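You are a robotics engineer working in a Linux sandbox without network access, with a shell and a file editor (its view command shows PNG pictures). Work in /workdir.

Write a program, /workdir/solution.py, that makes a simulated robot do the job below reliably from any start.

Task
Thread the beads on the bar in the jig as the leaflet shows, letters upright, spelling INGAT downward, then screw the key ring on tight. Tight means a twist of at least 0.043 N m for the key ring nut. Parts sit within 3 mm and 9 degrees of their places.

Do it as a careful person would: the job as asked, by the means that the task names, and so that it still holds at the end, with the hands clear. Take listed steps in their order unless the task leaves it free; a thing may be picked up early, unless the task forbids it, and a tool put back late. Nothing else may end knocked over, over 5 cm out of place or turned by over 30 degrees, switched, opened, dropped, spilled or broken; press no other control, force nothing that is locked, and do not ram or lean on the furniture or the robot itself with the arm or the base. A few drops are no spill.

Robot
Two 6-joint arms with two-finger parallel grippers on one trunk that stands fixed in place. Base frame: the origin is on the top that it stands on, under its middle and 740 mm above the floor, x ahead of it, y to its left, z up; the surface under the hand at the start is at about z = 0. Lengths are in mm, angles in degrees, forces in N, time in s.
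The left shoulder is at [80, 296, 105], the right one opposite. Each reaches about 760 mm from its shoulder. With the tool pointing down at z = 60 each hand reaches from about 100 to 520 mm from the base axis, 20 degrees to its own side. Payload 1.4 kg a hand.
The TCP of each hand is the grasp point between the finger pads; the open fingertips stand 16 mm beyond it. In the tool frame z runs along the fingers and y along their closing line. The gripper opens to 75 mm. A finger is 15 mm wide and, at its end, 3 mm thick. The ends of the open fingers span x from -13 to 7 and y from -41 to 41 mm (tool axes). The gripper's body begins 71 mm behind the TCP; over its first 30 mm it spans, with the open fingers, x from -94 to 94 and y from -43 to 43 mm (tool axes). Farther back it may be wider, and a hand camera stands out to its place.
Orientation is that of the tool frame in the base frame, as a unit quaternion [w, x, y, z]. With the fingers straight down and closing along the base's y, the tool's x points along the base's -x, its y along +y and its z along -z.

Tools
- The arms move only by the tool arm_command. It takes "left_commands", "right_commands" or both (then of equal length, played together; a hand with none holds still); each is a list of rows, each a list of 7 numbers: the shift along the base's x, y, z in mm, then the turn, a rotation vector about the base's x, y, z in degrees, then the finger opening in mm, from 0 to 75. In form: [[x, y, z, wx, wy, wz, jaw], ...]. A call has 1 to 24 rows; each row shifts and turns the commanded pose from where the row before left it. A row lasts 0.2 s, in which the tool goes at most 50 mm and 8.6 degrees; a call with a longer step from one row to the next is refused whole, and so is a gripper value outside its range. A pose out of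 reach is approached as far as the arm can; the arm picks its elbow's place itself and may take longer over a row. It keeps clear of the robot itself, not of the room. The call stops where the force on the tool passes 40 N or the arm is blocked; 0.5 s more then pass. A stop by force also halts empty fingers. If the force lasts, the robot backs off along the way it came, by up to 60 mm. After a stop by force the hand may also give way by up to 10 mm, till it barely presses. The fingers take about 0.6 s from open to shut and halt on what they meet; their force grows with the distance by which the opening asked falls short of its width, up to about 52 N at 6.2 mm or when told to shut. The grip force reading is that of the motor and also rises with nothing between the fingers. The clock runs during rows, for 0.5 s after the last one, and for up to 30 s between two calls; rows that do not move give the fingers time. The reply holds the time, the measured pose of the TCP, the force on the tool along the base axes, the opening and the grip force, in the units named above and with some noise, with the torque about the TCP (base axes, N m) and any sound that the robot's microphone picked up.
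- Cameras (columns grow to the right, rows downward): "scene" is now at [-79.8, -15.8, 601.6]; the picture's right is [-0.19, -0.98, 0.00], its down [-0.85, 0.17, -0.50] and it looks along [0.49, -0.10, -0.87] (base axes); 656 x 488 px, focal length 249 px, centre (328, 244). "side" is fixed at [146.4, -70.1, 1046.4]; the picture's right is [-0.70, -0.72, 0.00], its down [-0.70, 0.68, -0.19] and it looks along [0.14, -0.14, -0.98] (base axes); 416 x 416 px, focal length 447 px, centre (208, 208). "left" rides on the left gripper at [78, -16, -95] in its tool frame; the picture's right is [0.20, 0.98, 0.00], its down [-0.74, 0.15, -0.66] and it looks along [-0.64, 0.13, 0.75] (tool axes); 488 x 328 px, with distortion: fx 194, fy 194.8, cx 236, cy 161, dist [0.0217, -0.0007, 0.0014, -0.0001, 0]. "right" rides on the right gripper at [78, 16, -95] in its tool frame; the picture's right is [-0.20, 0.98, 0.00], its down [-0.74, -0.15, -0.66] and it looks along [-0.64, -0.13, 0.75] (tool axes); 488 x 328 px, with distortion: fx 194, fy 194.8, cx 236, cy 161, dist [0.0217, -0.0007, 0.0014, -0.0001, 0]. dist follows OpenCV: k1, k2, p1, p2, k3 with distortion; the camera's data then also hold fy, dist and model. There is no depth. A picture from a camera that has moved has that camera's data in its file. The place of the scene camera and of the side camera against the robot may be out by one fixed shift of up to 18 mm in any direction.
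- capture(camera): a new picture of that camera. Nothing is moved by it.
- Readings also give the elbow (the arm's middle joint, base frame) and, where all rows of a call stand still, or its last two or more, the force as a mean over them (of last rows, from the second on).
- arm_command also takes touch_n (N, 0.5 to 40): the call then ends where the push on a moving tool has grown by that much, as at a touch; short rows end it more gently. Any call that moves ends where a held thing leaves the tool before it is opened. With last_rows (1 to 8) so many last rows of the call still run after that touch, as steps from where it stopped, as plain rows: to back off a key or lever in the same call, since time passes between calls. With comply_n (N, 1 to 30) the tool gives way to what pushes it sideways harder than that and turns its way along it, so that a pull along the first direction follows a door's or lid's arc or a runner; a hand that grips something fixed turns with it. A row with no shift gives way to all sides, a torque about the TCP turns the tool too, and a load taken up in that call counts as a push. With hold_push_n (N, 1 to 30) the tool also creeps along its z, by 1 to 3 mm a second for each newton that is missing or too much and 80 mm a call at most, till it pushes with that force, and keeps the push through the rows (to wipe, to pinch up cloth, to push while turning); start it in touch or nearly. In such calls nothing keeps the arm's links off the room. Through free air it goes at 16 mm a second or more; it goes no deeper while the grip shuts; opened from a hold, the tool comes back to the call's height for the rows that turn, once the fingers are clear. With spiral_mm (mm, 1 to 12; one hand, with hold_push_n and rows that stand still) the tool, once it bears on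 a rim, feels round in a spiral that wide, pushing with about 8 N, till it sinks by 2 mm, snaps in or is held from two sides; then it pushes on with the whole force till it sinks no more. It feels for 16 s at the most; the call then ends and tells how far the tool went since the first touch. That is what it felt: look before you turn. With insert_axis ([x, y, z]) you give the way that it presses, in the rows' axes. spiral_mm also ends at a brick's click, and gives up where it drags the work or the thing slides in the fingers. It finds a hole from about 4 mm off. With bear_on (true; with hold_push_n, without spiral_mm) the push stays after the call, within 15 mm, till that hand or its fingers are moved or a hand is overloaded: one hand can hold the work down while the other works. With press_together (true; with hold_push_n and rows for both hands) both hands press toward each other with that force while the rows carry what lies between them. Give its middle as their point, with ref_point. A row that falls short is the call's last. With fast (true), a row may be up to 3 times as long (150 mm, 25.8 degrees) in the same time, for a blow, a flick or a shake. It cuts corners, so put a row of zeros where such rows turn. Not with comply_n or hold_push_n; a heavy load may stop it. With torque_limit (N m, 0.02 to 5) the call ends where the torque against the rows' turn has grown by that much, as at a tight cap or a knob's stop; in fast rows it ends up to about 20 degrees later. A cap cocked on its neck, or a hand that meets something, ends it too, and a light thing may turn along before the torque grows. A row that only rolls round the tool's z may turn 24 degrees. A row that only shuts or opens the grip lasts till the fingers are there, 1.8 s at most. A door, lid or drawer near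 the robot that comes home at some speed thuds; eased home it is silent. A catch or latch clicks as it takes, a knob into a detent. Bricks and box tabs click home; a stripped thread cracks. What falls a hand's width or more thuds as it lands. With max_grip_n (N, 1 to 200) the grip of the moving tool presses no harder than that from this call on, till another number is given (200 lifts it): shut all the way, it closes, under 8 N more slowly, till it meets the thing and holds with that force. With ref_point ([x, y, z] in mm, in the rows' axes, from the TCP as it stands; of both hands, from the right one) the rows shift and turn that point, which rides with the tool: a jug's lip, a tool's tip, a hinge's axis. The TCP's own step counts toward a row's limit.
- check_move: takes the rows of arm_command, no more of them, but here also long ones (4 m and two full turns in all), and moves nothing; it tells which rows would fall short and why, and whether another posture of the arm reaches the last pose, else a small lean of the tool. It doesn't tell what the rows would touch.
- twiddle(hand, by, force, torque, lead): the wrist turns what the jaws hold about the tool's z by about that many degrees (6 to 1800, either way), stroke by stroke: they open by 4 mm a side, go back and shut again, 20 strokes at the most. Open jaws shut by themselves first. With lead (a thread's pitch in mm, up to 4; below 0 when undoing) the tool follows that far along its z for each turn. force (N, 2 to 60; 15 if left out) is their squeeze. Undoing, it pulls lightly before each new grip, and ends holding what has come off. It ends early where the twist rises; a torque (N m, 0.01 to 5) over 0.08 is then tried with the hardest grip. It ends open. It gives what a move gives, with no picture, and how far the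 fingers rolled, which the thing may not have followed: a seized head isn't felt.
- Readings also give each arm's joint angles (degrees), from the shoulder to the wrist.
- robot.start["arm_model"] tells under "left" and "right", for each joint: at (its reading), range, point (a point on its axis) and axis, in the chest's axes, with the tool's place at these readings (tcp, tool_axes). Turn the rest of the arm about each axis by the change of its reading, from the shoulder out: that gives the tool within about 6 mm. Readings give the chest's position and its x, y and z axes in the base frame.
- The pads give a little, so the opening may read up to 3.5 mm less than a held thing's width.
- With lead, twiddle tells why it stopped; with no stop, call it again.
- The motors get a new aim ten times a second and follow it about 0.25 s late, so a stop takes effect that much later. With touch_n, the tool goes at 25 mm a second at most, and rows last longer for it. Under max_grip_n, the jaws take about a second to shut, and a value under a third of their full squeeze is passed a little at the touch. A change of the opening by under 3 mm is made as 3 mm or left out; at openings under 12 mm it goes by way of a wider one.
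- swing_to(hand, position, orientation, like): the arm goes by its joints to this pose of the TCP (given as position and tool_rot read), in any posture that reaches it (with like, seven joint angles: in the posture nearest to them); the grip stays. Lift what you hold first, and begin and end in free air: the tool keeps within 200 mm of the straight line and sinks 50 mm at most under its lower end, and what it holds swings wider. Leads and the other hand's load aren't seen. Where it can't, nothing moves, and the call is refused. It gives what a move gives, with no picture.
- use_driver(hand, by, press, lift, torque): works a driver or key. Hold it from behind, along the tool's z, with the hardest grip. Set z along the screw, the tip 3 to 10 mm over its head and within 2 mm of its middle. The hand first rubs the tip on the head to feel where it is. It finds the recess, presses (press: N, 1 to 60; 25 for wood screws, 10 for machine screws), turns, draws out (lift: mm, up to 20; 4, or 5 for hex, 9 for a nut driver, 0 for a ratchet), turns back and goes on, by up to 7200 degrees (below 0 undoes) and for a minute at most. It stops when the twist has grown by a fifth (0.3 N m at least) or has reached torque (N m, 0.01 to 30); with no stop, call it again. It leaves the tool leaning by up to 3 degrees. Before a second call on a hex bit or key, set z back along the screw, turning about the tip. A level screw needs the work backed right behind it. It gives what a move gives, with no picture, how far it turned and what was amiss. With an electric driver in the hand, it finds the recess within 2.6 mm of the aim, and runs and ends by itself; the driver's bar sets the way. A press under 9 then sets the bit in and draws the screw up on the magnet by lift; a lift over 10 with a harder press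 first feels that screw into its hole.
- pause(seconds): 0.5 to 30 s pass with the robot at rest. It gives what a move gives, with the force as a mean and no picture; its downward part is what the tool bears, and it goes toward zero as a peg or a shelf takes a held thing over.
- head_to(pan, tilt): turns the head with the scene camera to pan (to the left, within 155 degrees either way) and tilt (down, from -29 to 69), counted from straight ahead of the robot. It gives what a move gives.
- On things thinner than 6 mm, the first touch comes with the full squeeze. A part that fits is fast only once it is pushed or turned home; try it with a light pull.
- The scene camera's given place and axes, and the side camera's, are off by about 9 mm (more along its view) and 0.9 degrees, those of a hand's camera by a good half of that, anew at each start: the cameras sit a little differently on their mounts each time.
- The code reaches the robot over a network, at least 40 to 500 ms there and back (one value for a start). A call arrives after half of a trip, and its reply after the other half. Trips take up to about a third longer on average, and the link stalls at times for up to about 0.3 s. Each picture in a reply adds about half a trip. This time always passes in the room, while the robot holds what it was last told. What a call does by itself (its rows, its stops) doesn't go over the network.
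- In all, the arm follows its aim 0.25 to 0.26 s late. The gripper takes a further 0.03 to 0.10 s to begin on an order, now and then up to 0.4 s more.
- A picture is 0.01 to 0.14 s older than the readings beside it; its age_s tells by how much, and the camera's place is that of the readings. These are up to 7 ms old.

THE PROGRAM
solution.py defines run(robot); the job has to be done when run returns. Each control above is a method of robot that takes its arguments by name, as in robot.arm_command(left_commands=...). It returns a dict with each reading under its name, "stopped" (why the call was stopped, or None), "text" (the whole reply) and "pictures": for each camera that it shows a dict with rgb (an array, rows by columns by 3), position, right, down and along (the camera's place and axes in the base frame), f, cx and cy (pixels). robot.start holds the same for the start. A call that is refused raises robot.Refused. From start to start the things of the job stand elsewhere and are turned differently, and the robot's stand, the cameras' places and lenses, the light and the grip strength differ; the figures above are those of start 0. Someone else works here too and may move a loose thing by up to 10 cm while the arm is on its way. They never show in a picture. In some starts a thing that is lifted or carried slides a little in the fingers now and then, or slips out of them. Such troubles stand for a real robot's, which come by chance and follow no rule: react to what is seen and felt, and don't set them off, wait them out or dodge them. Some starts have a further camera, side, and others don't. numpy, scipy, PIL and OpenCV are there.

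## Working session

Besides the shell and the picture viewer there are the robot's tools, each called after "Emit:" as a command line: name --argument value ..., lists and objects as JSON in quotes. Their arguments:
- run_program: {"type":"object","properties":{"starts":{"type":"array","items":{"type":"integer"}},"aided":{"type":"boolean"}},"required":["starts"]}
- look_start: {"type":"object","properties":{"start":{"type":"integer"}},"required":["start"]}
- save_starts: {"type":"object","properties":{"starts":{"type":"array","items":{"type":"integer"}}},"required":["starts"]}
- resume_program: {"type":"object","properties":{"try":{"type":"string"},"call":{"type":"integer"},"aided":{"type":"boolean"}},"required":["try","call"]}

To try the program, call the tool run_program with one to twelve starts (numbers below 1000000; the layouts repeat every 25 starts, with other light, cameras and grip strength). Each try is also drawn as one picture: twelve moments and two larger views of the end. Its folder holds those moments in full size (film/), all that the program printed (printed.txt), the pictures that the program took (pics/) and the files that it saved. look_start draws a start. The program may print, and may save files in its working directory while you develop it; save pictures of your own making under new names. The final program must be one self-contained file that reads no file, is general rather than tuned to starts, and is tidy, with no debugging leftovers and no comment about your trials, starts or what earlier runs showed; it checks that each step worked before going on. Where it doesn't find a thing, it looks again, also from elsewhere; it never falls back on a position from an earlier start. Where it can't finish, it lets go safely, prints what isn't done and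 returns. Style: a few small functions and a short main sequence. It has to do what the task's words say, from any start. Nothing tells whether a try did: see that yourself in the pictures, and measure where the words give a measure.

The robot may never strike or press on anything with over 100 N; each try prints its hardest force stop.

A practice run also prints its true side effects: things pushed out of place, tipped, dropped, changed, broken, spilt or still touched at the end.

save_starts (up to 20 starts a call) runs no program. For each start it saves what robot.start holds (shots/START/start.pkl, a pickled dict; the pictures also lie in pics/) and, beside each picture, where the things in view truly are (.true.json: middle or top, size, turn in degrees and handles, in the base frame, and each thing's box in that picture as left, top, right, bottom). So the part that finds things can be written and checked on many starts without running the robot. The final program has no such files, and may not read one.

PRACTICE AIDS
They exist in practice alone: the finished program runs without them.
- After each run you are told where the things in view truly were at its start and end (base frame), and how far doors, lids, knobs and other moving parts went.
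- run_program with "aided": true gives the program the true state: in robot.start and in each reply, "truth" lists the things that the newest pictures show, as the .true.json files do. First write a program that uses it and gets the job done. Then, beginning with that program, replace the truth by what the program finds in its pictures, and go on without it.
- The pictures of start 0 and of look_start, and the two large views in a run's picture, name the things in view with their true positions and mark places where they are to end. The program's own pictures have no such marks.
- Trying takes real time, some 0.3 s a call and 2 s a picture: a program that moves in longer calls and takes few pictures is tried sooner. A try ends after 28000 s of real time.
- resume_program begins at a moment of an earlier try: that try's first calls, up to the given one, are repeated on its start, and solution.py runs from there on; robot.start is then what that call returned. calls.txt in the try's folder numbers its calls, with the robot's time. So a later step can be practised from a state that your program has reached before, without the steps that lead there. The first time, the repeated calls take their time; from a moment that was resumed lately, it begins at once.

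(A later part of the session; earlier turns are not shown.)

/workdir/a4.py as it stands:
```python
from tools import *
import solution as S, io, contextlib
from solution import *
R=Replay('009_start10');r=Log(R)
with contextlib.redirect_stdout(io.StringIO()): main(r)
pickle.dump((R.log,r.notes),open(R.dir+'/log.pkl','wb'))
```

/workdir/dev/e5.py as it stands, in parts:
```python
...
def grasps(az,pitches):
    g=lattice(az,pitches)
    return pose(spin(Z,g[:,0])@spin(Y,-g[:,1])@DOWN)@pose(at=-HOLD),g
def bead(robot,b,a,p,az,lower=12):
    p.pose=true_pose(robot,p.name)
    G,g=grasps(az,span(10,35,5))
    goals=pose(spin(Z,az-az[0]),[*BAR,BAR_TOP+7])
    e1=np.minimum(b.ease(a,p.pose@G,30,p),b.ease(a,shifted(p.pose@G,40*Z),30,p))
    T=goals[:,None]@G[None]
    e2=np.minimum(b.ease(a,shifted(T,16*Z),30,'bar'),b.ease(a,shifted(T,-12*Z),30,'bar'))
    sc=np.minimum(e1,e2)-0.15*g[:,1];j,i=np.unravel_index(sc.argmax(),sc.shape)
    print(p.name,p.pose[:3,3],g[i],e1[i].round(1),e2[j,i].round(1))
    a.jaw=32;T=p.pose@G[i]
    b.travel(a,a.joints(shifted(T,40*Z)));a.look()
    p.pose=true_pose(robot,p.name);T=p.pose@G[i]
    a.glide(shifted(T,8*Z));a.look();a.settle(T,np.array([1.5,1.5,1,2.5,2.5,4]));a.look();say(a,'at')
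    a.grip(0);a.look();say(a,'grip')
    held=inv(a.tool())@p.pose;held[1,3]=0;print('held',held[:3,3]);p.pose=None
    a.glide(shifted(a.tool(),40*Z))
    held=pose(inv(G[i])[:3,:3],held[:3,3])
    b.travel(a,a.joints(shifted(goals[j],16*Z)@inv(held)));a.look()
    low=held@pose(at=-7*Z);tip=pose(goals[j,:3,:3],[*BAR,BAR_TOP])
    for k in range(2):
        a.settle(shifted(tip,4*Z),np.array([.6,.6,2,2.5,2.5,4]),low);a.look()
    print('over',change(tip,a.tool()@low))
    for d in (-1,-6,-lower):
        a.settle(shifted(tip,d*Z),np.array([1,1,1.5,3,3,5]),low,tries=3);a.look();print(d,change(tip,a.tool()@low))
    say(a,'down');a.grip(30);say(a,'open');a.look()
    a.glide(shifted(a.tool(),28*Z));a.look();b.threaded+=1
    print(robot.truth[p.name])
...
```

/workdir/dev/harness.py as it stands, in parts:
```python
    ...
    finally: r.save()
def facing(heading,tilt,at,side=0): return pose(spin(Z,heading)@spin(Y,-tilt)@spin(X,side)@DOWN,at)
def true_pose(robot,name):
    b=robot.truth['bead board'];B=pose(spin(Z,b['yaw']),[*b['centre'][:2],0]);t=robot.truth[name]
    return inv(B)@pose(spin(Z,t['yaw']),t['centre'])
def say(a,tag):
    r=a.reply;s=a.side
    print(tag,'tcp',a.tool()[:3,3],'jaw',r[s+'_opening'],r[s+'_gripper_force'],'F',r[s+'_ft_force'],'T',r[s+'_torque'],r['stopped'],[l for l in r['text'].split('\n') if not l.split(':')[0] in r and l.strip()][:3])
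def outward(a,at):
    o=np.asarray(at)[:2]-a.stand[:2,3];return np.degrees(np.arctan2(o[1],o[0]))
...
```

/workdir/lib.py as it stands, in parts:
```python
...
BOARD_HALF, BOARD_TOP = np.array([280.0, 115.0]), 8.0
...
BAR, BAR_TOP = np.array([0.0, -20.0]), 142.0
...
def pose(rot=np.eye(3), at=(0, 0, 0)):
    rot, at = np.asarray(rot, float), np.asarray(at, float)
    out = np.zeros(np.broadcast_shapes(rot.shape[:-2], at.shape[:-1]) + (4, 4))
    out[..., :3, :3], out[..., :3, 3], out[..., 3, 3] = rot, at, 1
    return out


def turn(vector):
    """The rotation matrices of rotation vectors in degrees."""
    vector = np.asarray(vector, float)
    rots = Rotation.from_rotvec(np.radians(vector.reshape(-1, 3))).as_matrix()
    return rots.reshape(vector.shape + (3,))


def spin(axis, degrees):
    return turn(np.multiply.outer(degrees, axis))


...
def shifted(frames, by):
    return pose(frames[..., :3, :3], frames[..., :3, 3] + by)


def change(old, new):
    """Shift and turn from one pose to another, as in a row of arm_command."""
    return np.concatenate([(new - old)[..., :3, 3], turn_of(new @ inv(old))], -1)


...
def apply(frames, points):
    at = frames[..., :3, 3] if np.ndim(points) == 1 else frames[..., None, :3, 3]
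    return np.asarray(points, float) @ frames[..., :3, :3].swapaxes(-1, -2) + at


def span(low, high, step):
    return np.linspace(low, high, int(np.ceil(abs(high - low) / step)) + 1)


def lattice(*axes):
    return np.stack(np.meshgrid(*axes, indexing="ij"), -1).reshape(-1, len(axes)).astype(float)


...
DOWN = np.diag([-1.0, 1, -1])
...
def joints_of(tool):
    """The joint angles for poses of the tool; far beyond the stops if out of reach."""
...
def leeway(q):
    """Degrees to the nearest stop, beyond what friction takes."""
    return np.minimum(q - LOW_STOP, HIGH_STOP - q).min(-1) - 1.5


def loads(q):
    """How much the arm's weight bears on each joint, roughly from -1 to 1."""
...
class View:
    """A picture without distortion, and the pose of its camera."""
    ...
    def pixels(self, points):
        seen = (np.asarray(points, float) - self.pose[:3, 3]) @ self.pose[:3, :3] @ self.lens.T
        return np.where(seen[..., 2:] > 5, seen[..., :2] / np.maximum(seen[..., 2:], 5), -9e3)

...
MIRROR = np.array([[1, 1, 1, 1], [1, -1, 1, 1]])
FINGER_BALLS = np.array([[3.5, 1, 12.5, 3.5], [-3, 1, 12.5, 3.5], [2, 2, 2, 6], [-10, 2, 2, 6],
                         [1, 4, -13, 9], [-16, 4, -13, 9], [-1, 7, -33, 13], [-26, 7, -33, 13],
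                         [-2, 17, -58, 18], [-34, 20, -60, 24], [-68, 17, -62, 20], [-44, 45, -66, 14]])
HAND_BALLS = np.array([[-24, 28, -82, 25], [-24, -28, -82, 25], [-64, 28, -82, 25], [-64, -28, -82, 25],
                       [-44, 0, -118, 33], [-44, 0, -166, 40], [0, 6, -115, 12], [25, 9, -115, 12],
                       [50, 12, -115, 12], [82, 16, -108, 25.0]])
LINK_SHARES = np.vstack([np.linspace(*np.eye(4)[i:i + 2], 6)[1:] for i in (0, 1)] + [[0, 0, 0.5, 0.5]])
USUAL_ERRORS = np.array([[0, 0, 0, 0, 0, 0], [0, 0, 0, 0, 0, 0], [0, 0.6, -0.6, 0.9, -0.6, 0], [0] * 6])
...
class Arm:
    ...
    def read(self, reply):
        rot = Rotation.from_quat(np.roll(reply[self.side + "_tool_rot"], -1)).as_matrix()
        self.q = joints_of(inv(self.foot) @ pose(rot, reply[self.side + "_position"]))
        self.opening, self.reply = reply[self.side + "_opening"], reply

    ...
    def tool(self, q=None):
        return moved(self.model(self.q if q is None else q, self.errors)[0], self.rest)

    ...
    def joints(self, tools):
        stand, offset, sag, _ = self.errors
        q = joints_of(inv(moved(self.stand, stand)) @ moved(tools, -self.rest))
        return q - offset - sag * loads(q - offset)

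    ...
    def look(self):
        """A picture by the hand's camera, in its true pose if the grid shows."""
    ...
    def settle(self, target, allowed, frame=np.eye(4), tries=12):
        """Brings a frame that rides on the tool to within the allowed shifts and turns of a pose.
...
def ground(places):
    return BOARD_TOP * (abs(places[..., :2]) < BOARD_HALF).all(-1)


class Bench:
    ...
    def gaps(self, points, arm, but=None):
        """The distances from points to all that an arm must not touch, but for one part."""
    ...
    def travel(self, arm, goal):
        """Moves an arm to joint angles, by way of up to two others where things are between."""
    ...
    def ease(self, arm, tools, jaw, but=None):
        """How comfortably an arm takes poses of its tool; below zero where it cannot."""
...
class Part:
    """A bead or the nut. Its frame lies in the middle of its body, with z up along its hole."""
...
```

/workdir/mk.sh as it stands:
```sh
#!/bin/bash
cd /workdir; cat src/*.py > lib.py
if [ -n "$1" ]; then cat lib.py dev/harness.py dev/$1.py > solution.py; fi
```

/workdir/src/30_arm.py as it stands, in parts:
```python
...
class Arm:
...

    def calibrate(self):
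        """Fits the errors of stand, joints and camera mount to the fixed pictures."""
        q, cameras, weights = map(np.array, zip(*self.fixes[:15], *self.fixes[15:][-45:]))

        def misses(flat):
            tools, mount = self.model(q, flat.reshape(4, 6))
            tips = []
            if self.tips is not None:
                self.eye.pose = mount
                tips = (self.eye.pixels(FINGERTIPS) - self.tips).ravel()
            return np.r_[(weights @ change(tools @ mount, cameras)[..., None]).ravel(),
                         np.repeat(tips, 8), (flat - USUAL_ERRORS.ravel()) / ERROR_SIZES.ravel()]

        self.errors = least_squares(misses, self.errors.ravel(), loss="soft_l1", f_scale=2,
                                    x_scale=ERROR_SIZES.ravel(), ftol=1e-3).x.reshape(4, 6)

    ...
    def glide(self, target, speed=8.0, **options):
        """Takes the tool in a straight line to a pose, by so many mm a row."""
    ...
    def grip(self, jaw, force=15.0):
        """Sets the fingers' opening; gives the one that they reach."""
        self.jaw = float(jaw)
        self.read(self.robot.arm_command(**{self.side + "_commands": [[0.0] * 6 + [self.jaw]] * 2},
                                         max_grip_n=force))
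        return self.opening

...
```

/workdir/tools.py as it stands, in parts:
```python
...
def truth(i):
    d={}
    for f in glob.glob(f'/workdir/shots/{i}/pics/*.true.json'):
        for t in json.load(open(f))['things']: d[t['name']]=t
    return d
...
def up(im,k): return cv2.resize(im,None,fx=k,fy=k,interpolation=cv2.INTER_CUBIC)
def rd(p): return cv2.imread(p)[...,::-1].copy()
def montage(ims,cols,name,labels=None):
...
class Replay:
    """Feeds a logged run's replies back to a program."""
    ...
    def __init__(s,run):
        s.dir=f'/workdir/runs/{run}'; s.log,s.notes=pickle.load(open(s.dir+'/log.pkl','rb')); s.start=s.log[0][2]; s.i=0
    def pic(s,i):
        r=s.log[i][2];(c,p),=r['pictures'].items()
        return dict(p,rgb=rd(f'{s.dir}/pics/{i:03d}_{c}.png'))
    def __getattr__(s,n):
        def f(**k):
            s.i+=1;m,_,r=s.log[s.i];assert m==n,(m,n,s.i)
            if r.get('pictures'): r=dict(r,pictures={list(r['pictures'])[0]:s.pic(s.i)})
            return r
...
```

View /workdir/tmp/a.png

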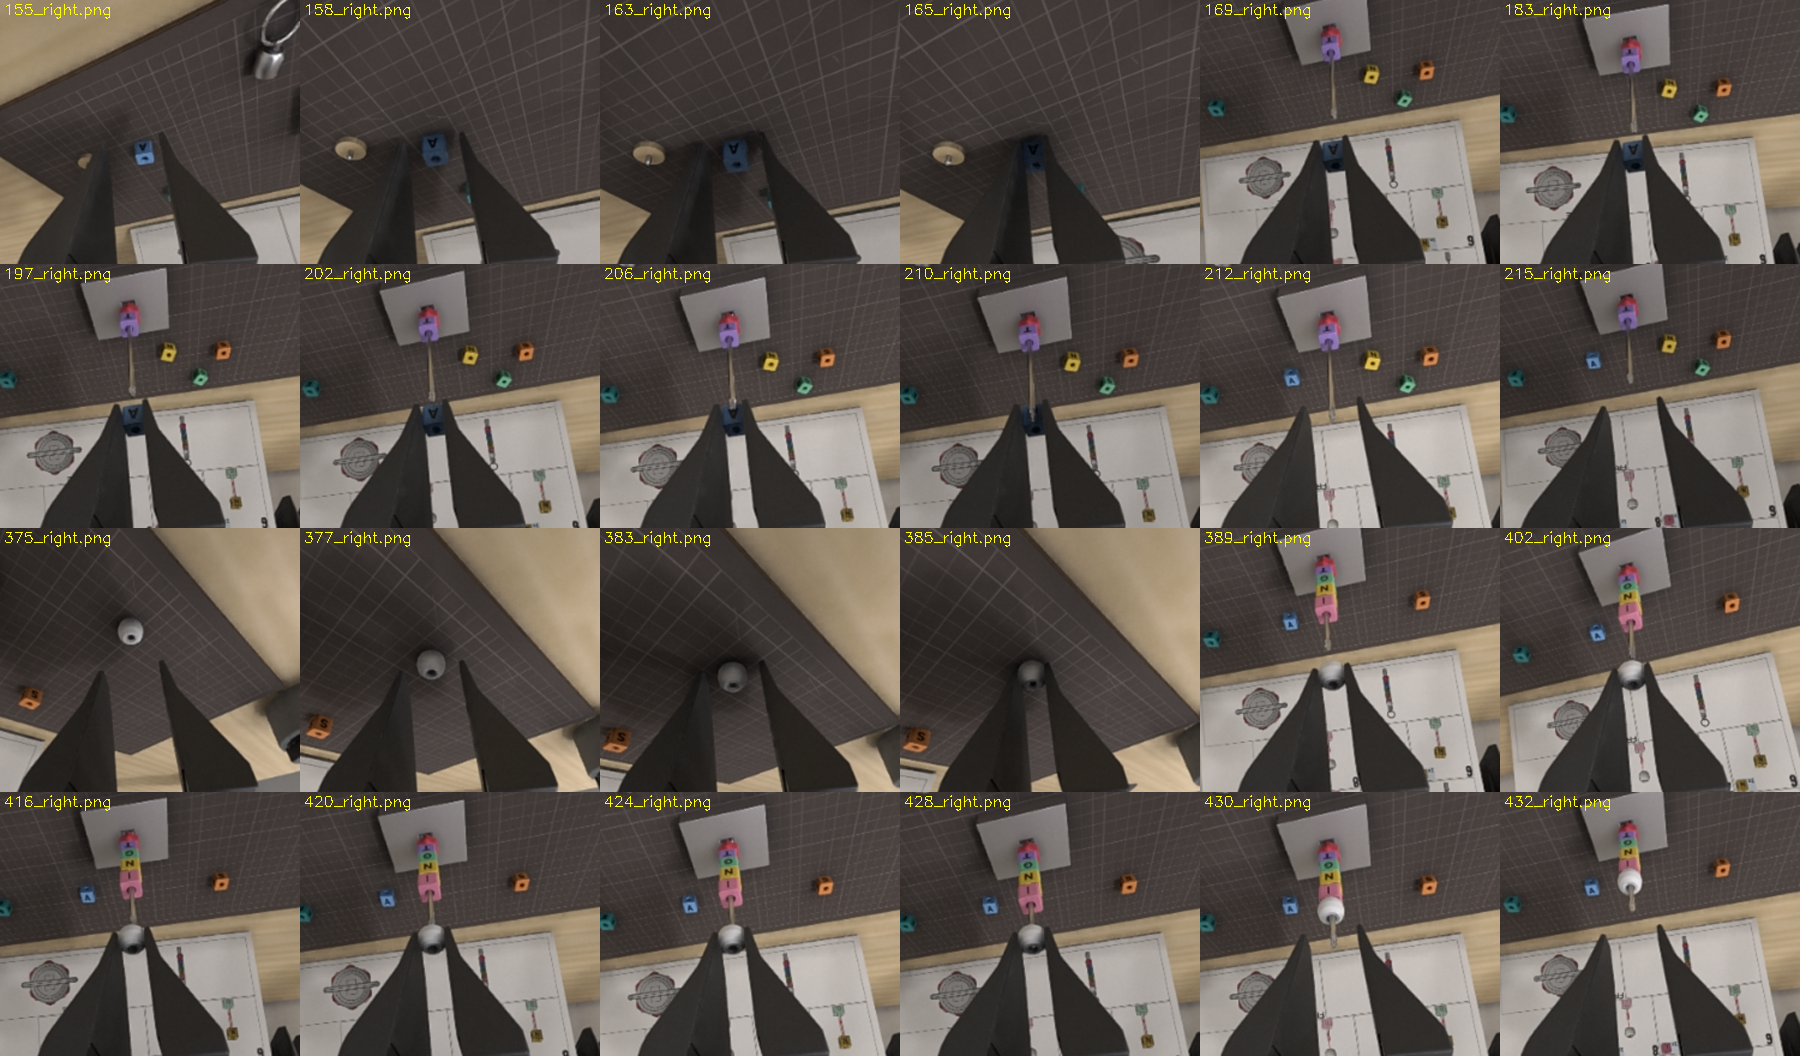

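```bash
cd /workdir && python3 - <<'E'
s=open('tools.py').read()
s=s.replace("s.start=s.log[0][2]; s.i=0","s.start=s.log[0][2]; s.i=0\n        fs=sorted((f for f in glob.glob(s.dir+'/pics/*.png') if not f.split('/')[-1].startswith('000')),key=lambda f:int(f.split('/')[-1].split('_')[0]))\n        s.files=dict(zip([i for i,l in enumerate(s.log) if i and l[2].get('pictures')],fs))")
s=s.replace("rd(f'{s.dir}/pics/{i:03d}_{c}.png')","rd(s.files[i])")
open('tools.py','w').write(s)
E
python3 a4.py; cat > a6.py <<'E'
from tools import *
from lib import *
np.set_printoptions(precision=1,suppress=True,linewidth=190)
R=Replay('009_start10')
prev=None
for i,_,side,C,T,op,fx in [n for n in R.notes if n[1]=='look']:
    r=[l[2] for l in R.log[:i] if l[0]=='arm_command'][-1]
    if 60<i<165 or not fx: print(i,R.files[i][-13:],fx,T[:3,3],r['right_position'],[t['centre'] for t in R.log[i][2]['truth'] if t['name'][:4]=='blue'])
E
python3 a6.py; sed -n 1,12p runs/009_start10/calls.txt
```

```text
62 073_right.png True [  0.5 -18.6 154.8] [321.7, -174.1, 152.7] [[380.0, -320.0, 15.0]]
65 077_right.png True [ -0.1 -20.4 149.8] [320.0, -174.3, 147.6] [[380.0, -320.0, 15.0]]
67 079_right.png True [  0.4 -20.5 149. ] [320.6, -175.4, 146.4] [[380.0, -320.0, 15.0]]
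69 081_right.png True [  0.7 -19.6 176.5] [322.2, -175.0, 173.9] [[380.0, -320.0, 15.0]]
71 084_right.png True [-178.1    9.9   68.3] [218.9, -29.7, 67.2] [[380.0, -320.0, 15.0]]
73 086_right.png True [-181.5   10.2   37.3] [216.5, -26.6, 36.2] [[380.0, -320.0, 15.0]]
86 101_right.png True [-182.3    9.8   26.9] [215.9, -26.2, 26.0] [[380.0, -320.0, 15.0]]
88 103_right.png True [-182.4   10.    27. ] [216.1, -26.0, 26.0] [[380.0, -320.0, 15.0]]
91 107_right.png True [ -2.8 -23.  175.9] [317.8, -175.9, 172.8] [[380.0, -320.0, 15.0]]
104 122_right.png True [  0.6 -21.1 164.7] [320.8, -177.0, 162.3] [[380.0, -320.0, 15.0]]
117 136_right.png True [  0.1 -21.6 167.3] [320.1, -177.0, 164.9] [[380.0, -320.0, 15.0]]
121 141_right.png True [  0.6 -20.  160.9] [321.6, -175.9, 158.6] [[380.0, -320.0, 15.0]]
124 144_right.png True [  0.2 -21.9 154.7] [320.1, -177.0, 152.1] [[380.0, -320.0, 15.0]]
128 148_right.png True [  0.4 -20.9 148.7] [320.8, -176.2, 146.3] [[380.0, -320.0, 15.0]]
130 151_right.png True [  0.3 -20.9 148.5] [320.7, -176.2, 146.2] [[380.0, -320.0, 15.0]]
132 153_right.png True [  0.5 -20.5 178.2] [322.3, -176.0, 175.9] [[380.0, -320.0, 15.0]]
134 155_right.png True [150.1 -86.3  65.8] [376.8, -322.5, 62.4] [[429.0, -291.0, 15.0]]
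136 158_right.png True [163.  -30.4  34.5] [426.8, -291.6, 30.9] [[437.0, -286.0, 15.0]]
141 163_right.png True [163.9 -29.3  28.6] [428.3, -291.1, 24.9] [[437.0, -286.0, 15.0]]
143 165_right.png True [163.3 -29.7  28.9] [427.3, -291.6, 25.2] [[437.0, -286.0, 15.0]]
146 169_right.png True [  1.2 -23.3 179.4] [319.7, -177.7, 176.4] [[325.0, -165.0, 166.0]]
159 183_right.png True [  1.  -21.7 167. ] [319.8, -175.9, 164.7] [[325.0, -164.0, 153.0]]
1 5.1 s arm_command
2 5.2 s capture
3 8.0 s arm_command
4 8.1 s capture
5 13.1 s arm_command
6 13.2 s capture
7 17.9 s arm_command
8 18.0 s capture
9 22.3 s arm_command
10 22.4 s capture
11 26.1 s arm_command
12 26.2 s capture
```

```bash
cd /workdir && cat > a1.py <<'E'
from tools import *
from lib import *
R=Replay('006_start2')
ims=[]
for n in [n for n in R.notes if n[1]=='geo']:
    p=R.pic(n[0]);v=View(p);T=n[2]
    im=up(np.clip(255*(p['rgb']/255.)**0.55,0,255).astype(np.uint8),3).copy()
    fingers = np.repeat(FINGER_BALLS + [0, 37.5, 0, 0], 2, 0) * np.tile(MIRROR, (len(FINGER_BALLS), 1))
    m=np.zeros(im.shape[:2],np.uint8)
    for b in np.vstack([fingers,HAND_BALLS]):
        c=apply(T,b[:3]);d=(c-v.pose[:3,3])@v.pose[:3,2]
        cv2.circle(m,tuple((v.pixels(c)*3+1).astype(int)),int(b[3]*3*v.lens[0,0]/d),255,-1)
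    cv2.drawContours(im,cv2.findContours(m,cv2.RETR_LIST,1)[0],-1,(255,0,0),1)
    ims.append(im[150:1000,800:1400])
montage(ims,3,'a')
E
python3 a1.py
```

```text
(no output)
```

View /workdir/tmp/a.png

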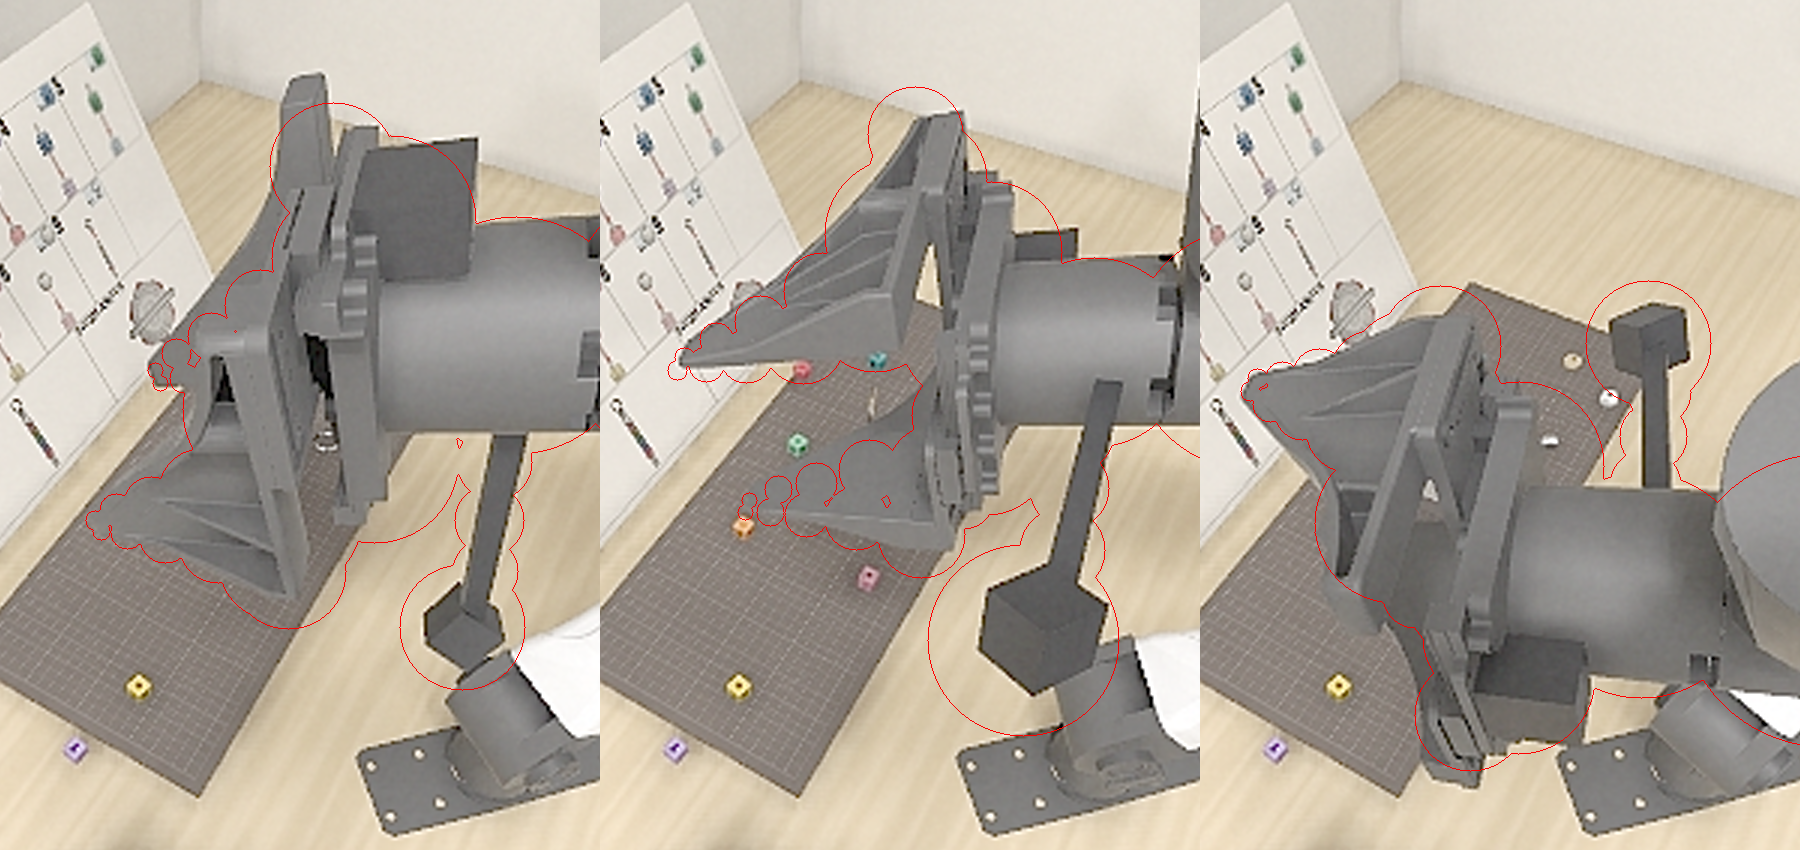

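```bash
cd /workdir && python3 - <<'E'
s=open('src/30_arm.py').read()
a=s.index("FINGER_BALLS =");b=s.index("LINK_SHARES =")
s=s[:a]+'''FINGER_BALLS = np.array([[3.5, 1, 12.5, 3.5], [-3, 1, 12.5, 3.5], [2, 2, 2, 6], [-10, 2, 2, 6],
                         [1, 4, -13, 9], [-16, 4, -13, 9], [-1, 7, -33, 13], [-27, 7, -33, 13],
                         [-2, 17, -60, 18], [-30, 17, -58, 21], [-56, 16, -62, 18], [-80, 16, -68, 16]])
HAND_BALLS = np.array([[-24, 25, -82, 23], [-24, -25, -82, 23], [-66, 25, -86, 25], [-66, -25, -86, 25],
                       [-44, 0, -118, 33], [-44, 0, -166, 40], [0, 6, -116, 12], [25, 9, -115, 12],
                       [50, 12, -114, 12], [85, 16, -108, 21.0]])
'''+s[b:]
open('src/30_arm.py','w').write(s)
E
./mk.sh; cat > t7.py <<'E'
from tools import *
from lib import *
np.set_printoptions(precision=0,suppress=True,linewidth=190)
ang=span(-180,180,5)
seen=set()
for i in list(range(0,11))+[36]+list(range(12,18))+list(range(19,25)):
    T=truth(i);c=np.array(T['charm bar']['centre'][:2])
    r=min(norm(c-[60,300]),norm(c-[60,-300]))
    if round(r/15) in seen: continue
    seen.add(round(r/15))
    for off in (-5,0,5):
        out=[]
        for t in (0,5,10,15,20,25,30,40):
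            tools=pose(spin(Z,ang)@spin(Y,-t)@DOWN,[r,0,151])@pose(at=[-1,0,-11])
            q=joints_of(tools);q[:,3]+=off
            ok=leeway(q)>0.5
            out.append('%4d..%-4d%s'%(ang[ok].min(),ang[ok].max(),'*' if not ok[36] else ' ') if ok.any() else '    -      ')
        print(i,round(r),'%2d'%off,*out)
E
python3 t7.py
```

```text
0 265 -5 -120..120   -120..120   -115..115   -110..110   -100..100    -95..95     -90..90     -85..85   
0 265  0 -120..120   -110..110    -95..95     -90..90     -85..85     -85..85     -80..80     -75..75   
0 265  5     -        -45..45     -65..65     -70..70     -75..75     -75..75     -70..70     -70..70   
1 325 -5 -120..120   -120..120   -115..115   -105..105    -95..95     -90..90     -90..90     -85..85   
1 325  0 -120..120 *  -95..95     -90..90     -85..85     -85..85     -80..80     -80..80     -80..80   
1 325  5     -           -        -60..60     -70..70     -70..70     -75..75     -75..75     -70..70   
2 309 -5 -120..120   -120..120   -115..115   -105..105   -100..100    -95..95     -90..90     -85..85   
2 309  0 -120..120 * -105..105    -90..90     -90..90     -85..85     -85..85     -80..80     -80..80   
2 309  5     -           -        -60..60     -70..70     -70..70     -75..75     -75..75     -70..70   
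5 354 -5 -120..120 * -120..120   -105..105    -95..95     -90..90     -90..90     -85..85     -80..80   
5 354  0 -120..120 *  -50..50     -75..75     -80..80     -80..80     -80..80     -80..80     -75..75   
5 354  5     -           -        -45..45     -60..60     -70..70     -70..70     -70..70     -70..70   
10 289 -5 -120..120   -120..120   -115..115   -110..110   -100..100    -95..95     -90..90     -85..85   
10 289  0 -120..120   -110..110    -95..95     -90..90     -85..85     -85..85     -80..80     -80..80   
10 289  5     -        -35..35     -65..65     -70..70     -75..75     -75..75     -75..75     -70..70   
12 243 -5 -125..125   -120..120   -115..115   -110..110   -100..100    -95..95     -90..90     -80..80   
12 243  0 -125..125   -105..105    -95..95     -90..90     -85..85     -80..80     -80..80     -75..75   
12 243  5     -        -45..45     -65..65     -70..70     -70..70     -70..70     -70..70     -65..65   
19 338 -5 -120..120   -120..120   -110..110   -100..100    -95..95     -90..90     -85..85     -85..85   
19 338  0 -120..120 *  -80..80     -85..85     -85..85     -80..80     -80..80     -80..80     -80..80   
19 338  5     -           -        -50..50     -65..65     -70..70     -70..70     -75..75     -70..70   
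```

```bash
cd /workdir && cat >> dev/harness.py <<'E'
def checkpoint(robot,b,tag):
    b.robot=None
    for a in b.arms: a.robot=None
    st=dict(b.__dict__,arms=[dict(a.__dict__,eye=dict(a.eye.__dict__,rgb=None,grey=None,hidden=None),brightest=a.brightest.astype(np.float16),reply={k:v for k,v in a.reply.items() if k!='pictures'}) for a in b.arms],parts=[p.__dict__ for p in b.parts],truth=robot.truth)
    for k in list(st):
        if k in('views',): st[k]=[]
    pickle.dump(st,open(f'ck_{tag}.pkl','wb'));print('checkpoint',tag,'clock',[r['clock'] for n,k,r in robot.log if 'clock' in r][-1])
    b.robot=robot
    for a in b.arms: a.robot=robot
def restore(robot,blob):
    import base64,zlib
    st=pickle.loads(zlib.decompress(base64.b64decode(blob)))
    def make(c,d): o=c.__new__(c);o.__dict__.update(d);return o
    robot.truth.update(st.pop('truth'))
    b=make(Bench,st);b.robot=robot;b.parts=[make(Part,p) for p in b.parts];b.arms=[make(Arm,a) for a in b.arms]
    for a in b.arms: a.robot=robot;a.eye=make(View,a.eye);a.brightest=a.brightest.astype(np.float32)
    return b
E
cat > mk.sh <<'E'
#!/bin/bash
cd /workdir; cat src/*.py > lib.py
if [ -n "$1" ]; then cat lib.py dev/harness.py dev/$1.py > solution.py; fi
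if [ -n "$2" ]; then python3 -c "
import base64,zlib,sys
print('BLOB=%r'%base64.b64encode(zlib.compress(open('$2','rb').read())))" >> solution.py; fi
E
python3 - <<'E'
s=open('/workdir/dev/e5.py').read()
s=s.replace("""    p.pose=true_pose(robot,p.name);T=p.pose@G[i]
""","""    robot.pause(seconds=2);a.look()
    if norm((true_pose(robot,p.name)-p.pose)[:3,3])>3: return bead(robot,b,a,p,az)
""").replace("    for k in range(2):\n        a.settle(shifted(tip,4*Z),np.array([.6,.6,2,2.5,2.5,4]),low);a.look()","    a.settle(shifted(tip,4*Z),np.array([.8,.8,2.5,4,4,6]),low);a.look()").replace("(-1,-6,-lower)","(-2,-lower)")
s=s.replace("say(a,'at')","pass").replace(";say(a,'grip')","").replace("say(a,'down');","").replace("say(a,'open');","").replace(";print(d,change(tip,a.tool()@low))","").replace(";print('held',held[:3,3])","")
s=s.replace("NB=7","""    checkpoint(robot,b,'beads')
    nut=Part('key ring nut','nut');b.parts.append(nut)
    b.travel(a,a.joints(facing(outward(a,[60,-80]),15,[60,-80,170])));a.look()
    nut.pose=true_pose(robot,nut.name)@pose(spin(X,90))@pose(at=-12*Z)
    G,g=grasps(np.array([0,180.]),span(-60,-45,5));G=pose(at=-2*Z)@G
    def best(e1,goals):
        T=goals[:,None]@G[None]
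        e2=np.minimum(b.ease(a,T,26,nut),b.ease(a,shifted(T,40*Z),26,nut))
        sc=np.minimum(e1,e2);j,i=np.unravel_index(sc.argmax(),sc.shape);print(g[i],e1[i],e2[j,i],goals[j,:3,3]);return i,j,sc.max()
    e1=np.minimum(b.ease(a,nut.pose@G,30,nut),b.ease(a,shifted(nut.pose@G,40*Z),30,nut));print(e1)
    c=lattice([-130,-90,90,130],[-60,0],span(0,345,15))
    i,j,e=best(e1,pose(spin(Z,c[:,2]),np.c_[c[:,:2],0*c[:,0]+17])[:,None].reshape(-1,4,4))
NB=7""")
open('/workdir/dev/e5.py','w').write(s)
E
./mk.sh e5
```

```text
(no output)
```

Emit:
run_program --starts '[10]' --aided true

```text
start 10: the program ran to its end; ended at 286 s after 270 calls; force stops 0; side effects: none; picture: runs/010_start10/film.png
truly, at the start (base frame, mm): red flower bead middle [378.0, -112.0, 15.0], turned 99.0 degrees; purple letter bead middle [210.0, -18.0, 15.0], turned 92.0 degrees; blue letter bead middle [380.0, -320.0, 15.0], turned 122.0 degrees; green letter bead middle [341.0, -45.0, 15.0], turned -169.0 degrees; yellow letter bead middle [337.0, -103.0, 15.0], turned -157.0 degrees; pink letter bead middle [101.0, -12.0, 15.0], turned -141.0 degrees; white round bead middle [206.0, -124.0, 15.0], turned -169.0 degrees; key ring nut middle [314.0, -264.0, 15.0], turned -64.0 degrees; teal letter bead middle [477.0, -237.0, 15.0], turned -55.0 degrees; charm bar middle [318.0, -170.0, 76.0], turned -45.0 degrees; bead board middle [332.0, -156.0, 15.0], turned -45.0 degrees; orange letter bead middle [301.0, -53.0, 15.0], turned -48.0 degrees; bead charm leaflet middle [543.0, -21.0, 133.0], turned -47.0 degrees
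truly, at the end (base frame, mm): red flower bead middle [318.0, -170.0, 42.0], turned 16.0 degrees; purple letter bead middle [319.0, -169.0, 56.0], turned 45.0 degrees; blue letter bead middle [318.0, -170.0, 70.0], turned 137.0 degrees; green letter bead middle [318.0, -170.0, 84.0], turned -134.0 degrees; yellow letter bead middle [318.0, -170.0, 98.0], turned 133.0 degrees; pink letter bead middle [318.0, -169.0, 112.0], turned -137.0 degrees; white round bead middle [318.0, -170.0, 126.0], turned 133.0 degrees; key ring nut middle [314.0, -262.0, 15.0], turned -64.0 degrees; charm bar middle [318.0, -170.0, 76.0], turned -45.0 degrees; bead board middle [332.0, -156.0, 15.0], turned -45.0 degrees; teal letter bead middle [477.0, -237.0, 15.0], turned -55.0 degrees; orange letter bead middle [301.0, -53.0, 15.0], turned -48.0 degrees; bead charm leaflet middle [543.0, -21.0, 133.0], turned -47.0 degrees
red flower bead [ 1.41 63.64 15.  ] [ 0. 15.] 8.0 8.0
over [ 0.35 -0.44  4.22 -2.85  0.89  1.96]
{'name': 'red flower bead', 'centre': [319.0, -170.0, 42.0], 'size': [17.0, 17.0, 14.0], 'yaw': 16.0, 'tilt': 0, 'foot_top_z': [35.0, 49.0]}
purple letter bead [-183.85   11.31   15.  ] [ 0. 15.] 8.0 8.0
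over [ 0.15 -0.04  4.57 -2.61  0.42 -1.17]
{'name': 'purple letter bead', 'centre': [319.0, -169.0, 56.0], 'size': [14.0, 14.0, 14.0], 'yaw': 45.0, 'tilt': 0, 'foot_top_z': [49.0, 63.0]}
blue letter bead [149.91 -82.02  15.  ] [270.  15.] 8.0 8.0
over [ 0.22  1.28  3.68 -1.94  0.92 -1.2 ]
{'name': 'blue letter bead', 'centre': [318.0, -170.0, 70.0], 'size': [14.0, 14.0, 14.0], 'yaw': 137.0, 'tilt': 0, 'foot_top_z': [63.0, 77.0]}
green letter bead [-72.12  84.85  15.  ] [180.  15.] 8.0 8.0
over [-0.13  1.43  4.83 -2.17  1.07 -3.92]
{'name': 'green letter bead', 'centre': [318.0, -170.0, 84.0], 'size': [14.0, 14.0, 14.0], 'yaw': -134.0, 'tilt': 0, 'foot_top_z': [77.0, 91.0]}
yellow letter bead [-33.94  41.01  15.  ] [270.  15.] 8.0 8.0
over [ 0.05  0.97  4.51 -1.56  0.84  0.89]
{'name': 'yellow letter bead', 'centre': [318.0, -170.0, 98.0], 'size': [14.0, 14.0, 14.0], 'yaw': 133.0, 'tilt': 0, 'foot_top_z': [91.0, 105.0]}
pink letter bead [-265.17  -61.52   15.  ] [180.  15.] 8.0 8.0
over [-0.15  0.63  5.52 -2.36  1.24 -4.71]
{'name': 'pink letter bead', 'centre': [318.0, -169.0, 112.0], 'size': [14.0, 14.0, 14.0], 'yaw': -137.0, 'tilt': 0, 'foot_top_z': [105.0, 119.0]}
white round bead [-111.72  -66.47   15.  ] [270.  15.] 8.0 8.0
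over [ 0.63  0.45  4.08 -2.52  0.15 -3.24]
{'name': 'white round bead', 'centre': [318.0, -170.0, 126.0], 'size': [17.0, 17.0, 14.0], 'yaw': 133.0, 'tilt': 0, 'foot_top_z': [119.0, 133.0]}
checkpoint beads clock 282.8
[-33.5  -30.75 -27.92 -24.93 -24.14 -32.36 -39.23 -46.18]
[180. -60.] -24.143111019442543 -18.16722474385284 [-130.  -60.   17.]
```

```bash
cd /workdir && cat > src/50_parts.py <<'E'
# ---------------------------------------------------------------- parts

HOLD = np.array([1.0, 0, 13])


def circle(radius, height, count=24):
    return spin(Z, np.arange(count) * 360 / count) @ [radius, 0, height]


def facing(heading, pitch, at=(0, 0, 0)):
    """Poses of the tool that hold a thing at a place; with more pitch the camera is lower."""
    return pose(spin(Z, heading) @ spin(Y, np.negative(pitch)) @ DOWN, at) @ pose(at=-HOLD)


RING = circle(11, 0) @ spin(X, 90) + 19 * Z
BODIES = {
    "cube": [lattice(*[[-7, 7]] * 3)],
    "flower": [np.vstack([circle(3, z, 12) + lobe for z in (-7, 7)]) for lobe in circle(5.5, 0, 6)],
    "round": [np.vstack([circle(np.sqrt(8.5 ** 2 - z ** 2), z) for z in (-7, -5.5, -3, 0, 3, 5.5, 7)])],
    "nut": [np.vstack([circle(7, -7), circle(7, 7)])]}


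class Part:
    """A bead or the nut. Its frame lies in the middle of its body, with z up along its hole."""

    def __init__(self, name, shape, letter=""):
        self.name, self.shape, self.letter, self.pose = name, shape, letter, None
        self.corners = np.vstack(BODIES[shape])
        self.width = {"flower": 15.5, "round": 17.0}.get(shape, 14.0)
        self.yaws = np.arange(0, 360, {"flower": 60, "round": 30}.get(shape, 90))

    def balls(self):
        balls = np.array([[0, 0, 0, 10.0], [0, 0, 19, 12]])[:1 + (self.shape == "nut")]
        return apply(self.pose, balls[:, :3]), balls[:, 3]

    def flips(self, poses):
        """The quarter turns from each pose to an upright one."""
        up = poses[..., 2, 2]
        if self.shape == "round":
            return 1 * (abs(up) < 0.85)
        return np.round(np.arccos(np.clip(abs(up) if self.shape == "flower" else up, -1, 1)) * 2 / np.pi)

    def resting(self, poses):
        """The poses that the part falls into when let go, and by how many degrees it tips."""
        ups = poses[..., 2, :3]
        faces = np.sign(ups) * (abs(ups) == abs(ups).max(-1, keepdims=True))
        if self.shape != "cube":
            faces = np.where(faces[..., 2:], faces, ups * [1, 1, 0])
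        faces = (poses[..., :3, :3] @ faces[..., None])[..., 0]
        faces /= norm(faces, axis=-1, keepdims=True)
        angles = np.degrees(np.arccos(np.clip(faces[..., 2], -1, 1)))
        axes = np.cross(faces, Z)
        tips = turn(axes * (angles / (norm(axes, axis=-1) + 1e-9))[..., None])
        return self.grounded(pose(tips @ poses[..., :3, :3], poses[..., :3, 3])), angles

    def grounded(self, poses):
        lowest = apply(poses, self.corners)[..., 2].min(-1)
        return shifted(poses, np.multiply.outer(ground(poses[..., :3, 3]) - lowest, Z))

    def grasps(self, pitches):
        """Poses of the tool in the part's frame."""
        grasps = facing(*lattice(self.yaws, pitches).T)
        if self.shape != "nut":
            return grasps
        grasps = shifted(grasps, -1.5 * Z * abs(grasps[:, :1, 1]))
        x, y, z = np.moveaxis(apply(inv(grasps), RING), -1, 0)
        return grasps[~((abs(y) > 6.5) & (z < 18) & (x < 8.5) & (x > 0.65 * z - 18)).any(1)]


E
cat > src/70_moves.py <<'E'
# ---------------------------------------------------------------- planning

NEXT_PITCHES = ([15, 20, 25], [-45, 55], [-135, 140])
HOVER = 40 * Z


def reach_ease(bench, arm, part, tools):
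    """How easily an arm comes down to poses with its fingers around a part."""
    ease = np.full(tools.shape[:-2], -99.0)
    for rise in (0, 0.5, 1):
        some = (tools[..., 2, 2] < -0.5) & (abs(tools[..., 2, 1]) < 0.6) & ((ease > 0) | (rise == 0))
        if some.any():
            now = bench.ease(arm, shifted(tools[some], rise * HOVER), part.width + 14, part)
            ease[some] = np.minimum(now, ease[some]) if rise else now
    return ease - 20 * abs(tools[..., 2, 1])


def free_spots(bench, arm, part):
    """Roomy places on the board, near to the arm that threads and within this arm's reach."""
    spots = lattice(span(-240, 240, 20), span(-85, 85, 17), [BOARD_TOP + 7])
    far, main = (norm(spots[:, :2] - one.stand[:2, 3], axis=1) for one in (arm, bench.arms[0]))
    room = np.minimum(bench.gaps(spots, arm, part), norm(spots[:, :2] - BAR, axis=1) - 50)
    worth = np.minimum(room, 45) - 0.1 * abs(main - 320) - 0.2 * np.maximum(far - 400, 0)
    return spots[np.argsort(worth + bench.dice.normal(0, 4, len(spots)))[-14:]]


def plan_setting_down(bench, arm, part):
    """The best move of a part to a pose from which the job goes on: worth, grasp and end pose."""
    grasps = part.grasps(span(-175, 180, 5))
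    taking = reach_ease(bench, arm, part, part.pose @ grasps)
    grasps, taking = grasps[taking > 0], taking[taking > 0]
    if not len(grasps):
        return -np.inf, None, None
    spots, pitches = free_spots(bench, arm, part), span(-40, 45, 5)
    picked, pitch = lattice(range(len(grasps)), pitches).T
    picked = picked.astype(int)
    rests, tipping = part.resting(facing(0 * pitch, pitch) @ inv(grasps[picked]))
    good = np.flatnonzero((tipping < 16) & (part.flips(rests) <= part.flips(part.pose)))
    chance = 8.0 ** -part.flips(rests[good])
    tries = bench.dice.choice(good, 1500, p=chance / chance.sum())
    places = bench.dice.choice(spots, len(tries))
    heading = arm.heading(places) + bench.dice.uniform(-115, 115, len(tries))
    grasps = grasps[picked[tries]]
    ends = shifted(part.grounded(facing(heading, pitch[tries], places) @ inv(grasps)), Z)
    ease = np.minimum(taking[picked[tries]], reach_ease(bench, arm, part, ends @ grasps))
    rests = part.resting(ends)[0]
    flips, worth = part.flips(rests), np.full(len(tries), -np.inf)
    for count, pitches in enumerate(NEXT_PITCHES):
        some = np.flatnonzero((flips == count) & (ease > 0))
        some = some[np.argsort(0.2 * tipping[tries[some]] - ease[some])[:40]]
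        if len(some):
            then = reach_ease(bench, bench.arms[0], part, rests[some, None] @ part.grasps(pitches)).max(1)
            worth[some] = np.where(then > 0, ease[some] + then / 2 - 0.2 * tipping[tries[some]] - 30 * count, -np.inf)
    best = worth.argmax()
    return worth[best], grasps[best], ends[best]


E
python3 - <<'E'
s=open('/workdir/src/30_arm.py').read()
s=s.replace('''    def calibrate(self):''','''    def heading(self, places):
        """The direction from the arm's foot to places, in degrees."""
        way = np.asarray(places)[..., :2] - self.stand[:2, 3]
        return np.degrees(np.arctan2(way[..., 1], way[..., 0]))

    def calibrate(self):''')
open('/workdir/src/30_arm.py','w').write(s)
s=open('/workdir/dev/harness.py').read()
s=s.replace("def facing(","def tcp_pose(").replace("a.joints(facing(","a.joints(tcp_pose(")
open('/workdir/dev/harness.py','w').write(s)
E
cat > dev/e6.py <<'E'
def nut_truth(robot,nut):
    t=robot.truth[nut.name];print(t)
    nut.pose=true_pose(robot,nut.name)@pose(spin(X,t['tilt']))@pose(at=-12*Z)
def main(robot):
    b=restore(robot,BLOB);a=b.arms[0]
    b.parts=[Part(n,'cube') for n in ('orange letter bead','teal letter bead')]
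    for p in b.parts: p.pose=true_pose(robot,p.name)
    nut=Part('key ring nut','nut');b.parts.append(nut);nut_truth(robot,nut)
    for k in range(3):
        t0=time.time();w,G,E=plan_setting_down(b,a,nut);print('plan',w,time.time()-t0,E[:3,2],E[:3,3])
        T=nut.pose@G;a.jaw=30
        b.travel(a,a.joints(shifted(T,HOVER)));a.look();a.glide(shifted(T,7*Z));a.look()
        a.settle(T,np.array([1.5,1.5,1.2,3,3,4]));a.look();a.grip(0);say(a,'grip');a.look()
        G=inv(nut.pose)@a.tool();G=G@pose(at=Y*inv(G)[1,3]);nut.pose=None
        a.glide(shifted(a.tool(),HOVER));T=E@G
        b.travel(a,a.joints(shifted(T,HOVER)));a.look();print(robot.truth[nut.name]);a.glide(shifted(T,6*Z));a.look()
        a.settle(T,np.array([4,4,1,3,3,6]));say(a,'down');a.look();print(robot.truth[nut.name]);a.grip(30);a.look();a.glide(shifted(a.tool(),HOVER));a.look()
        nut_truth(robot,nut)
        if nut.flips(nut.pose)==0: break
    checkpoint(robot,b,'stood')
    G=facing(np.array([0,180.]),np.array([22,22.]));e=reach_ease(b,a,nut,nut.pose@G);print(e);G=G[e.argmax()]
    T=nut.pose@G;a.jaw=30
    b.travel(a,a.joints(shifted(T,HOVER)));a.look();a.glide(shifted(T,7*Z));a.look()
    a.settle(T,np.array([1,1,1.2,2,2,4]));a.look();a.grip(0);say(a,'grip');a.look();nut_truth(robot,nut)
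    b.held=inv(a.tool())@nut.pose;b.held[1,3]=0;nut.pose=None;print(b.held)
    a.glide(shifted(a.tool(),HOVER))
    b.travel(a,a.joints(facing(a.heading(BAR)+60,22,[*BAR,BAR_TOP+7+15])));a.look();print(robot.truth[nut.name])
    checkpoint(robot,b,'over')
E
./mk.sh e6 runs/010_start10/ck_beads.pkl; grep -n "282.8 s\|282.9 s\|283.0 s" runs/010_start10/calls.txt; tail -4 runs/010_start10/calls.txt
```

```text
267:267 282.8 s arm_command
268:268 282.9 s capture
267 282.8 s arm_command
268 282.9 s capture
269 285.4 s arm_command
270 285.5 s capture
```

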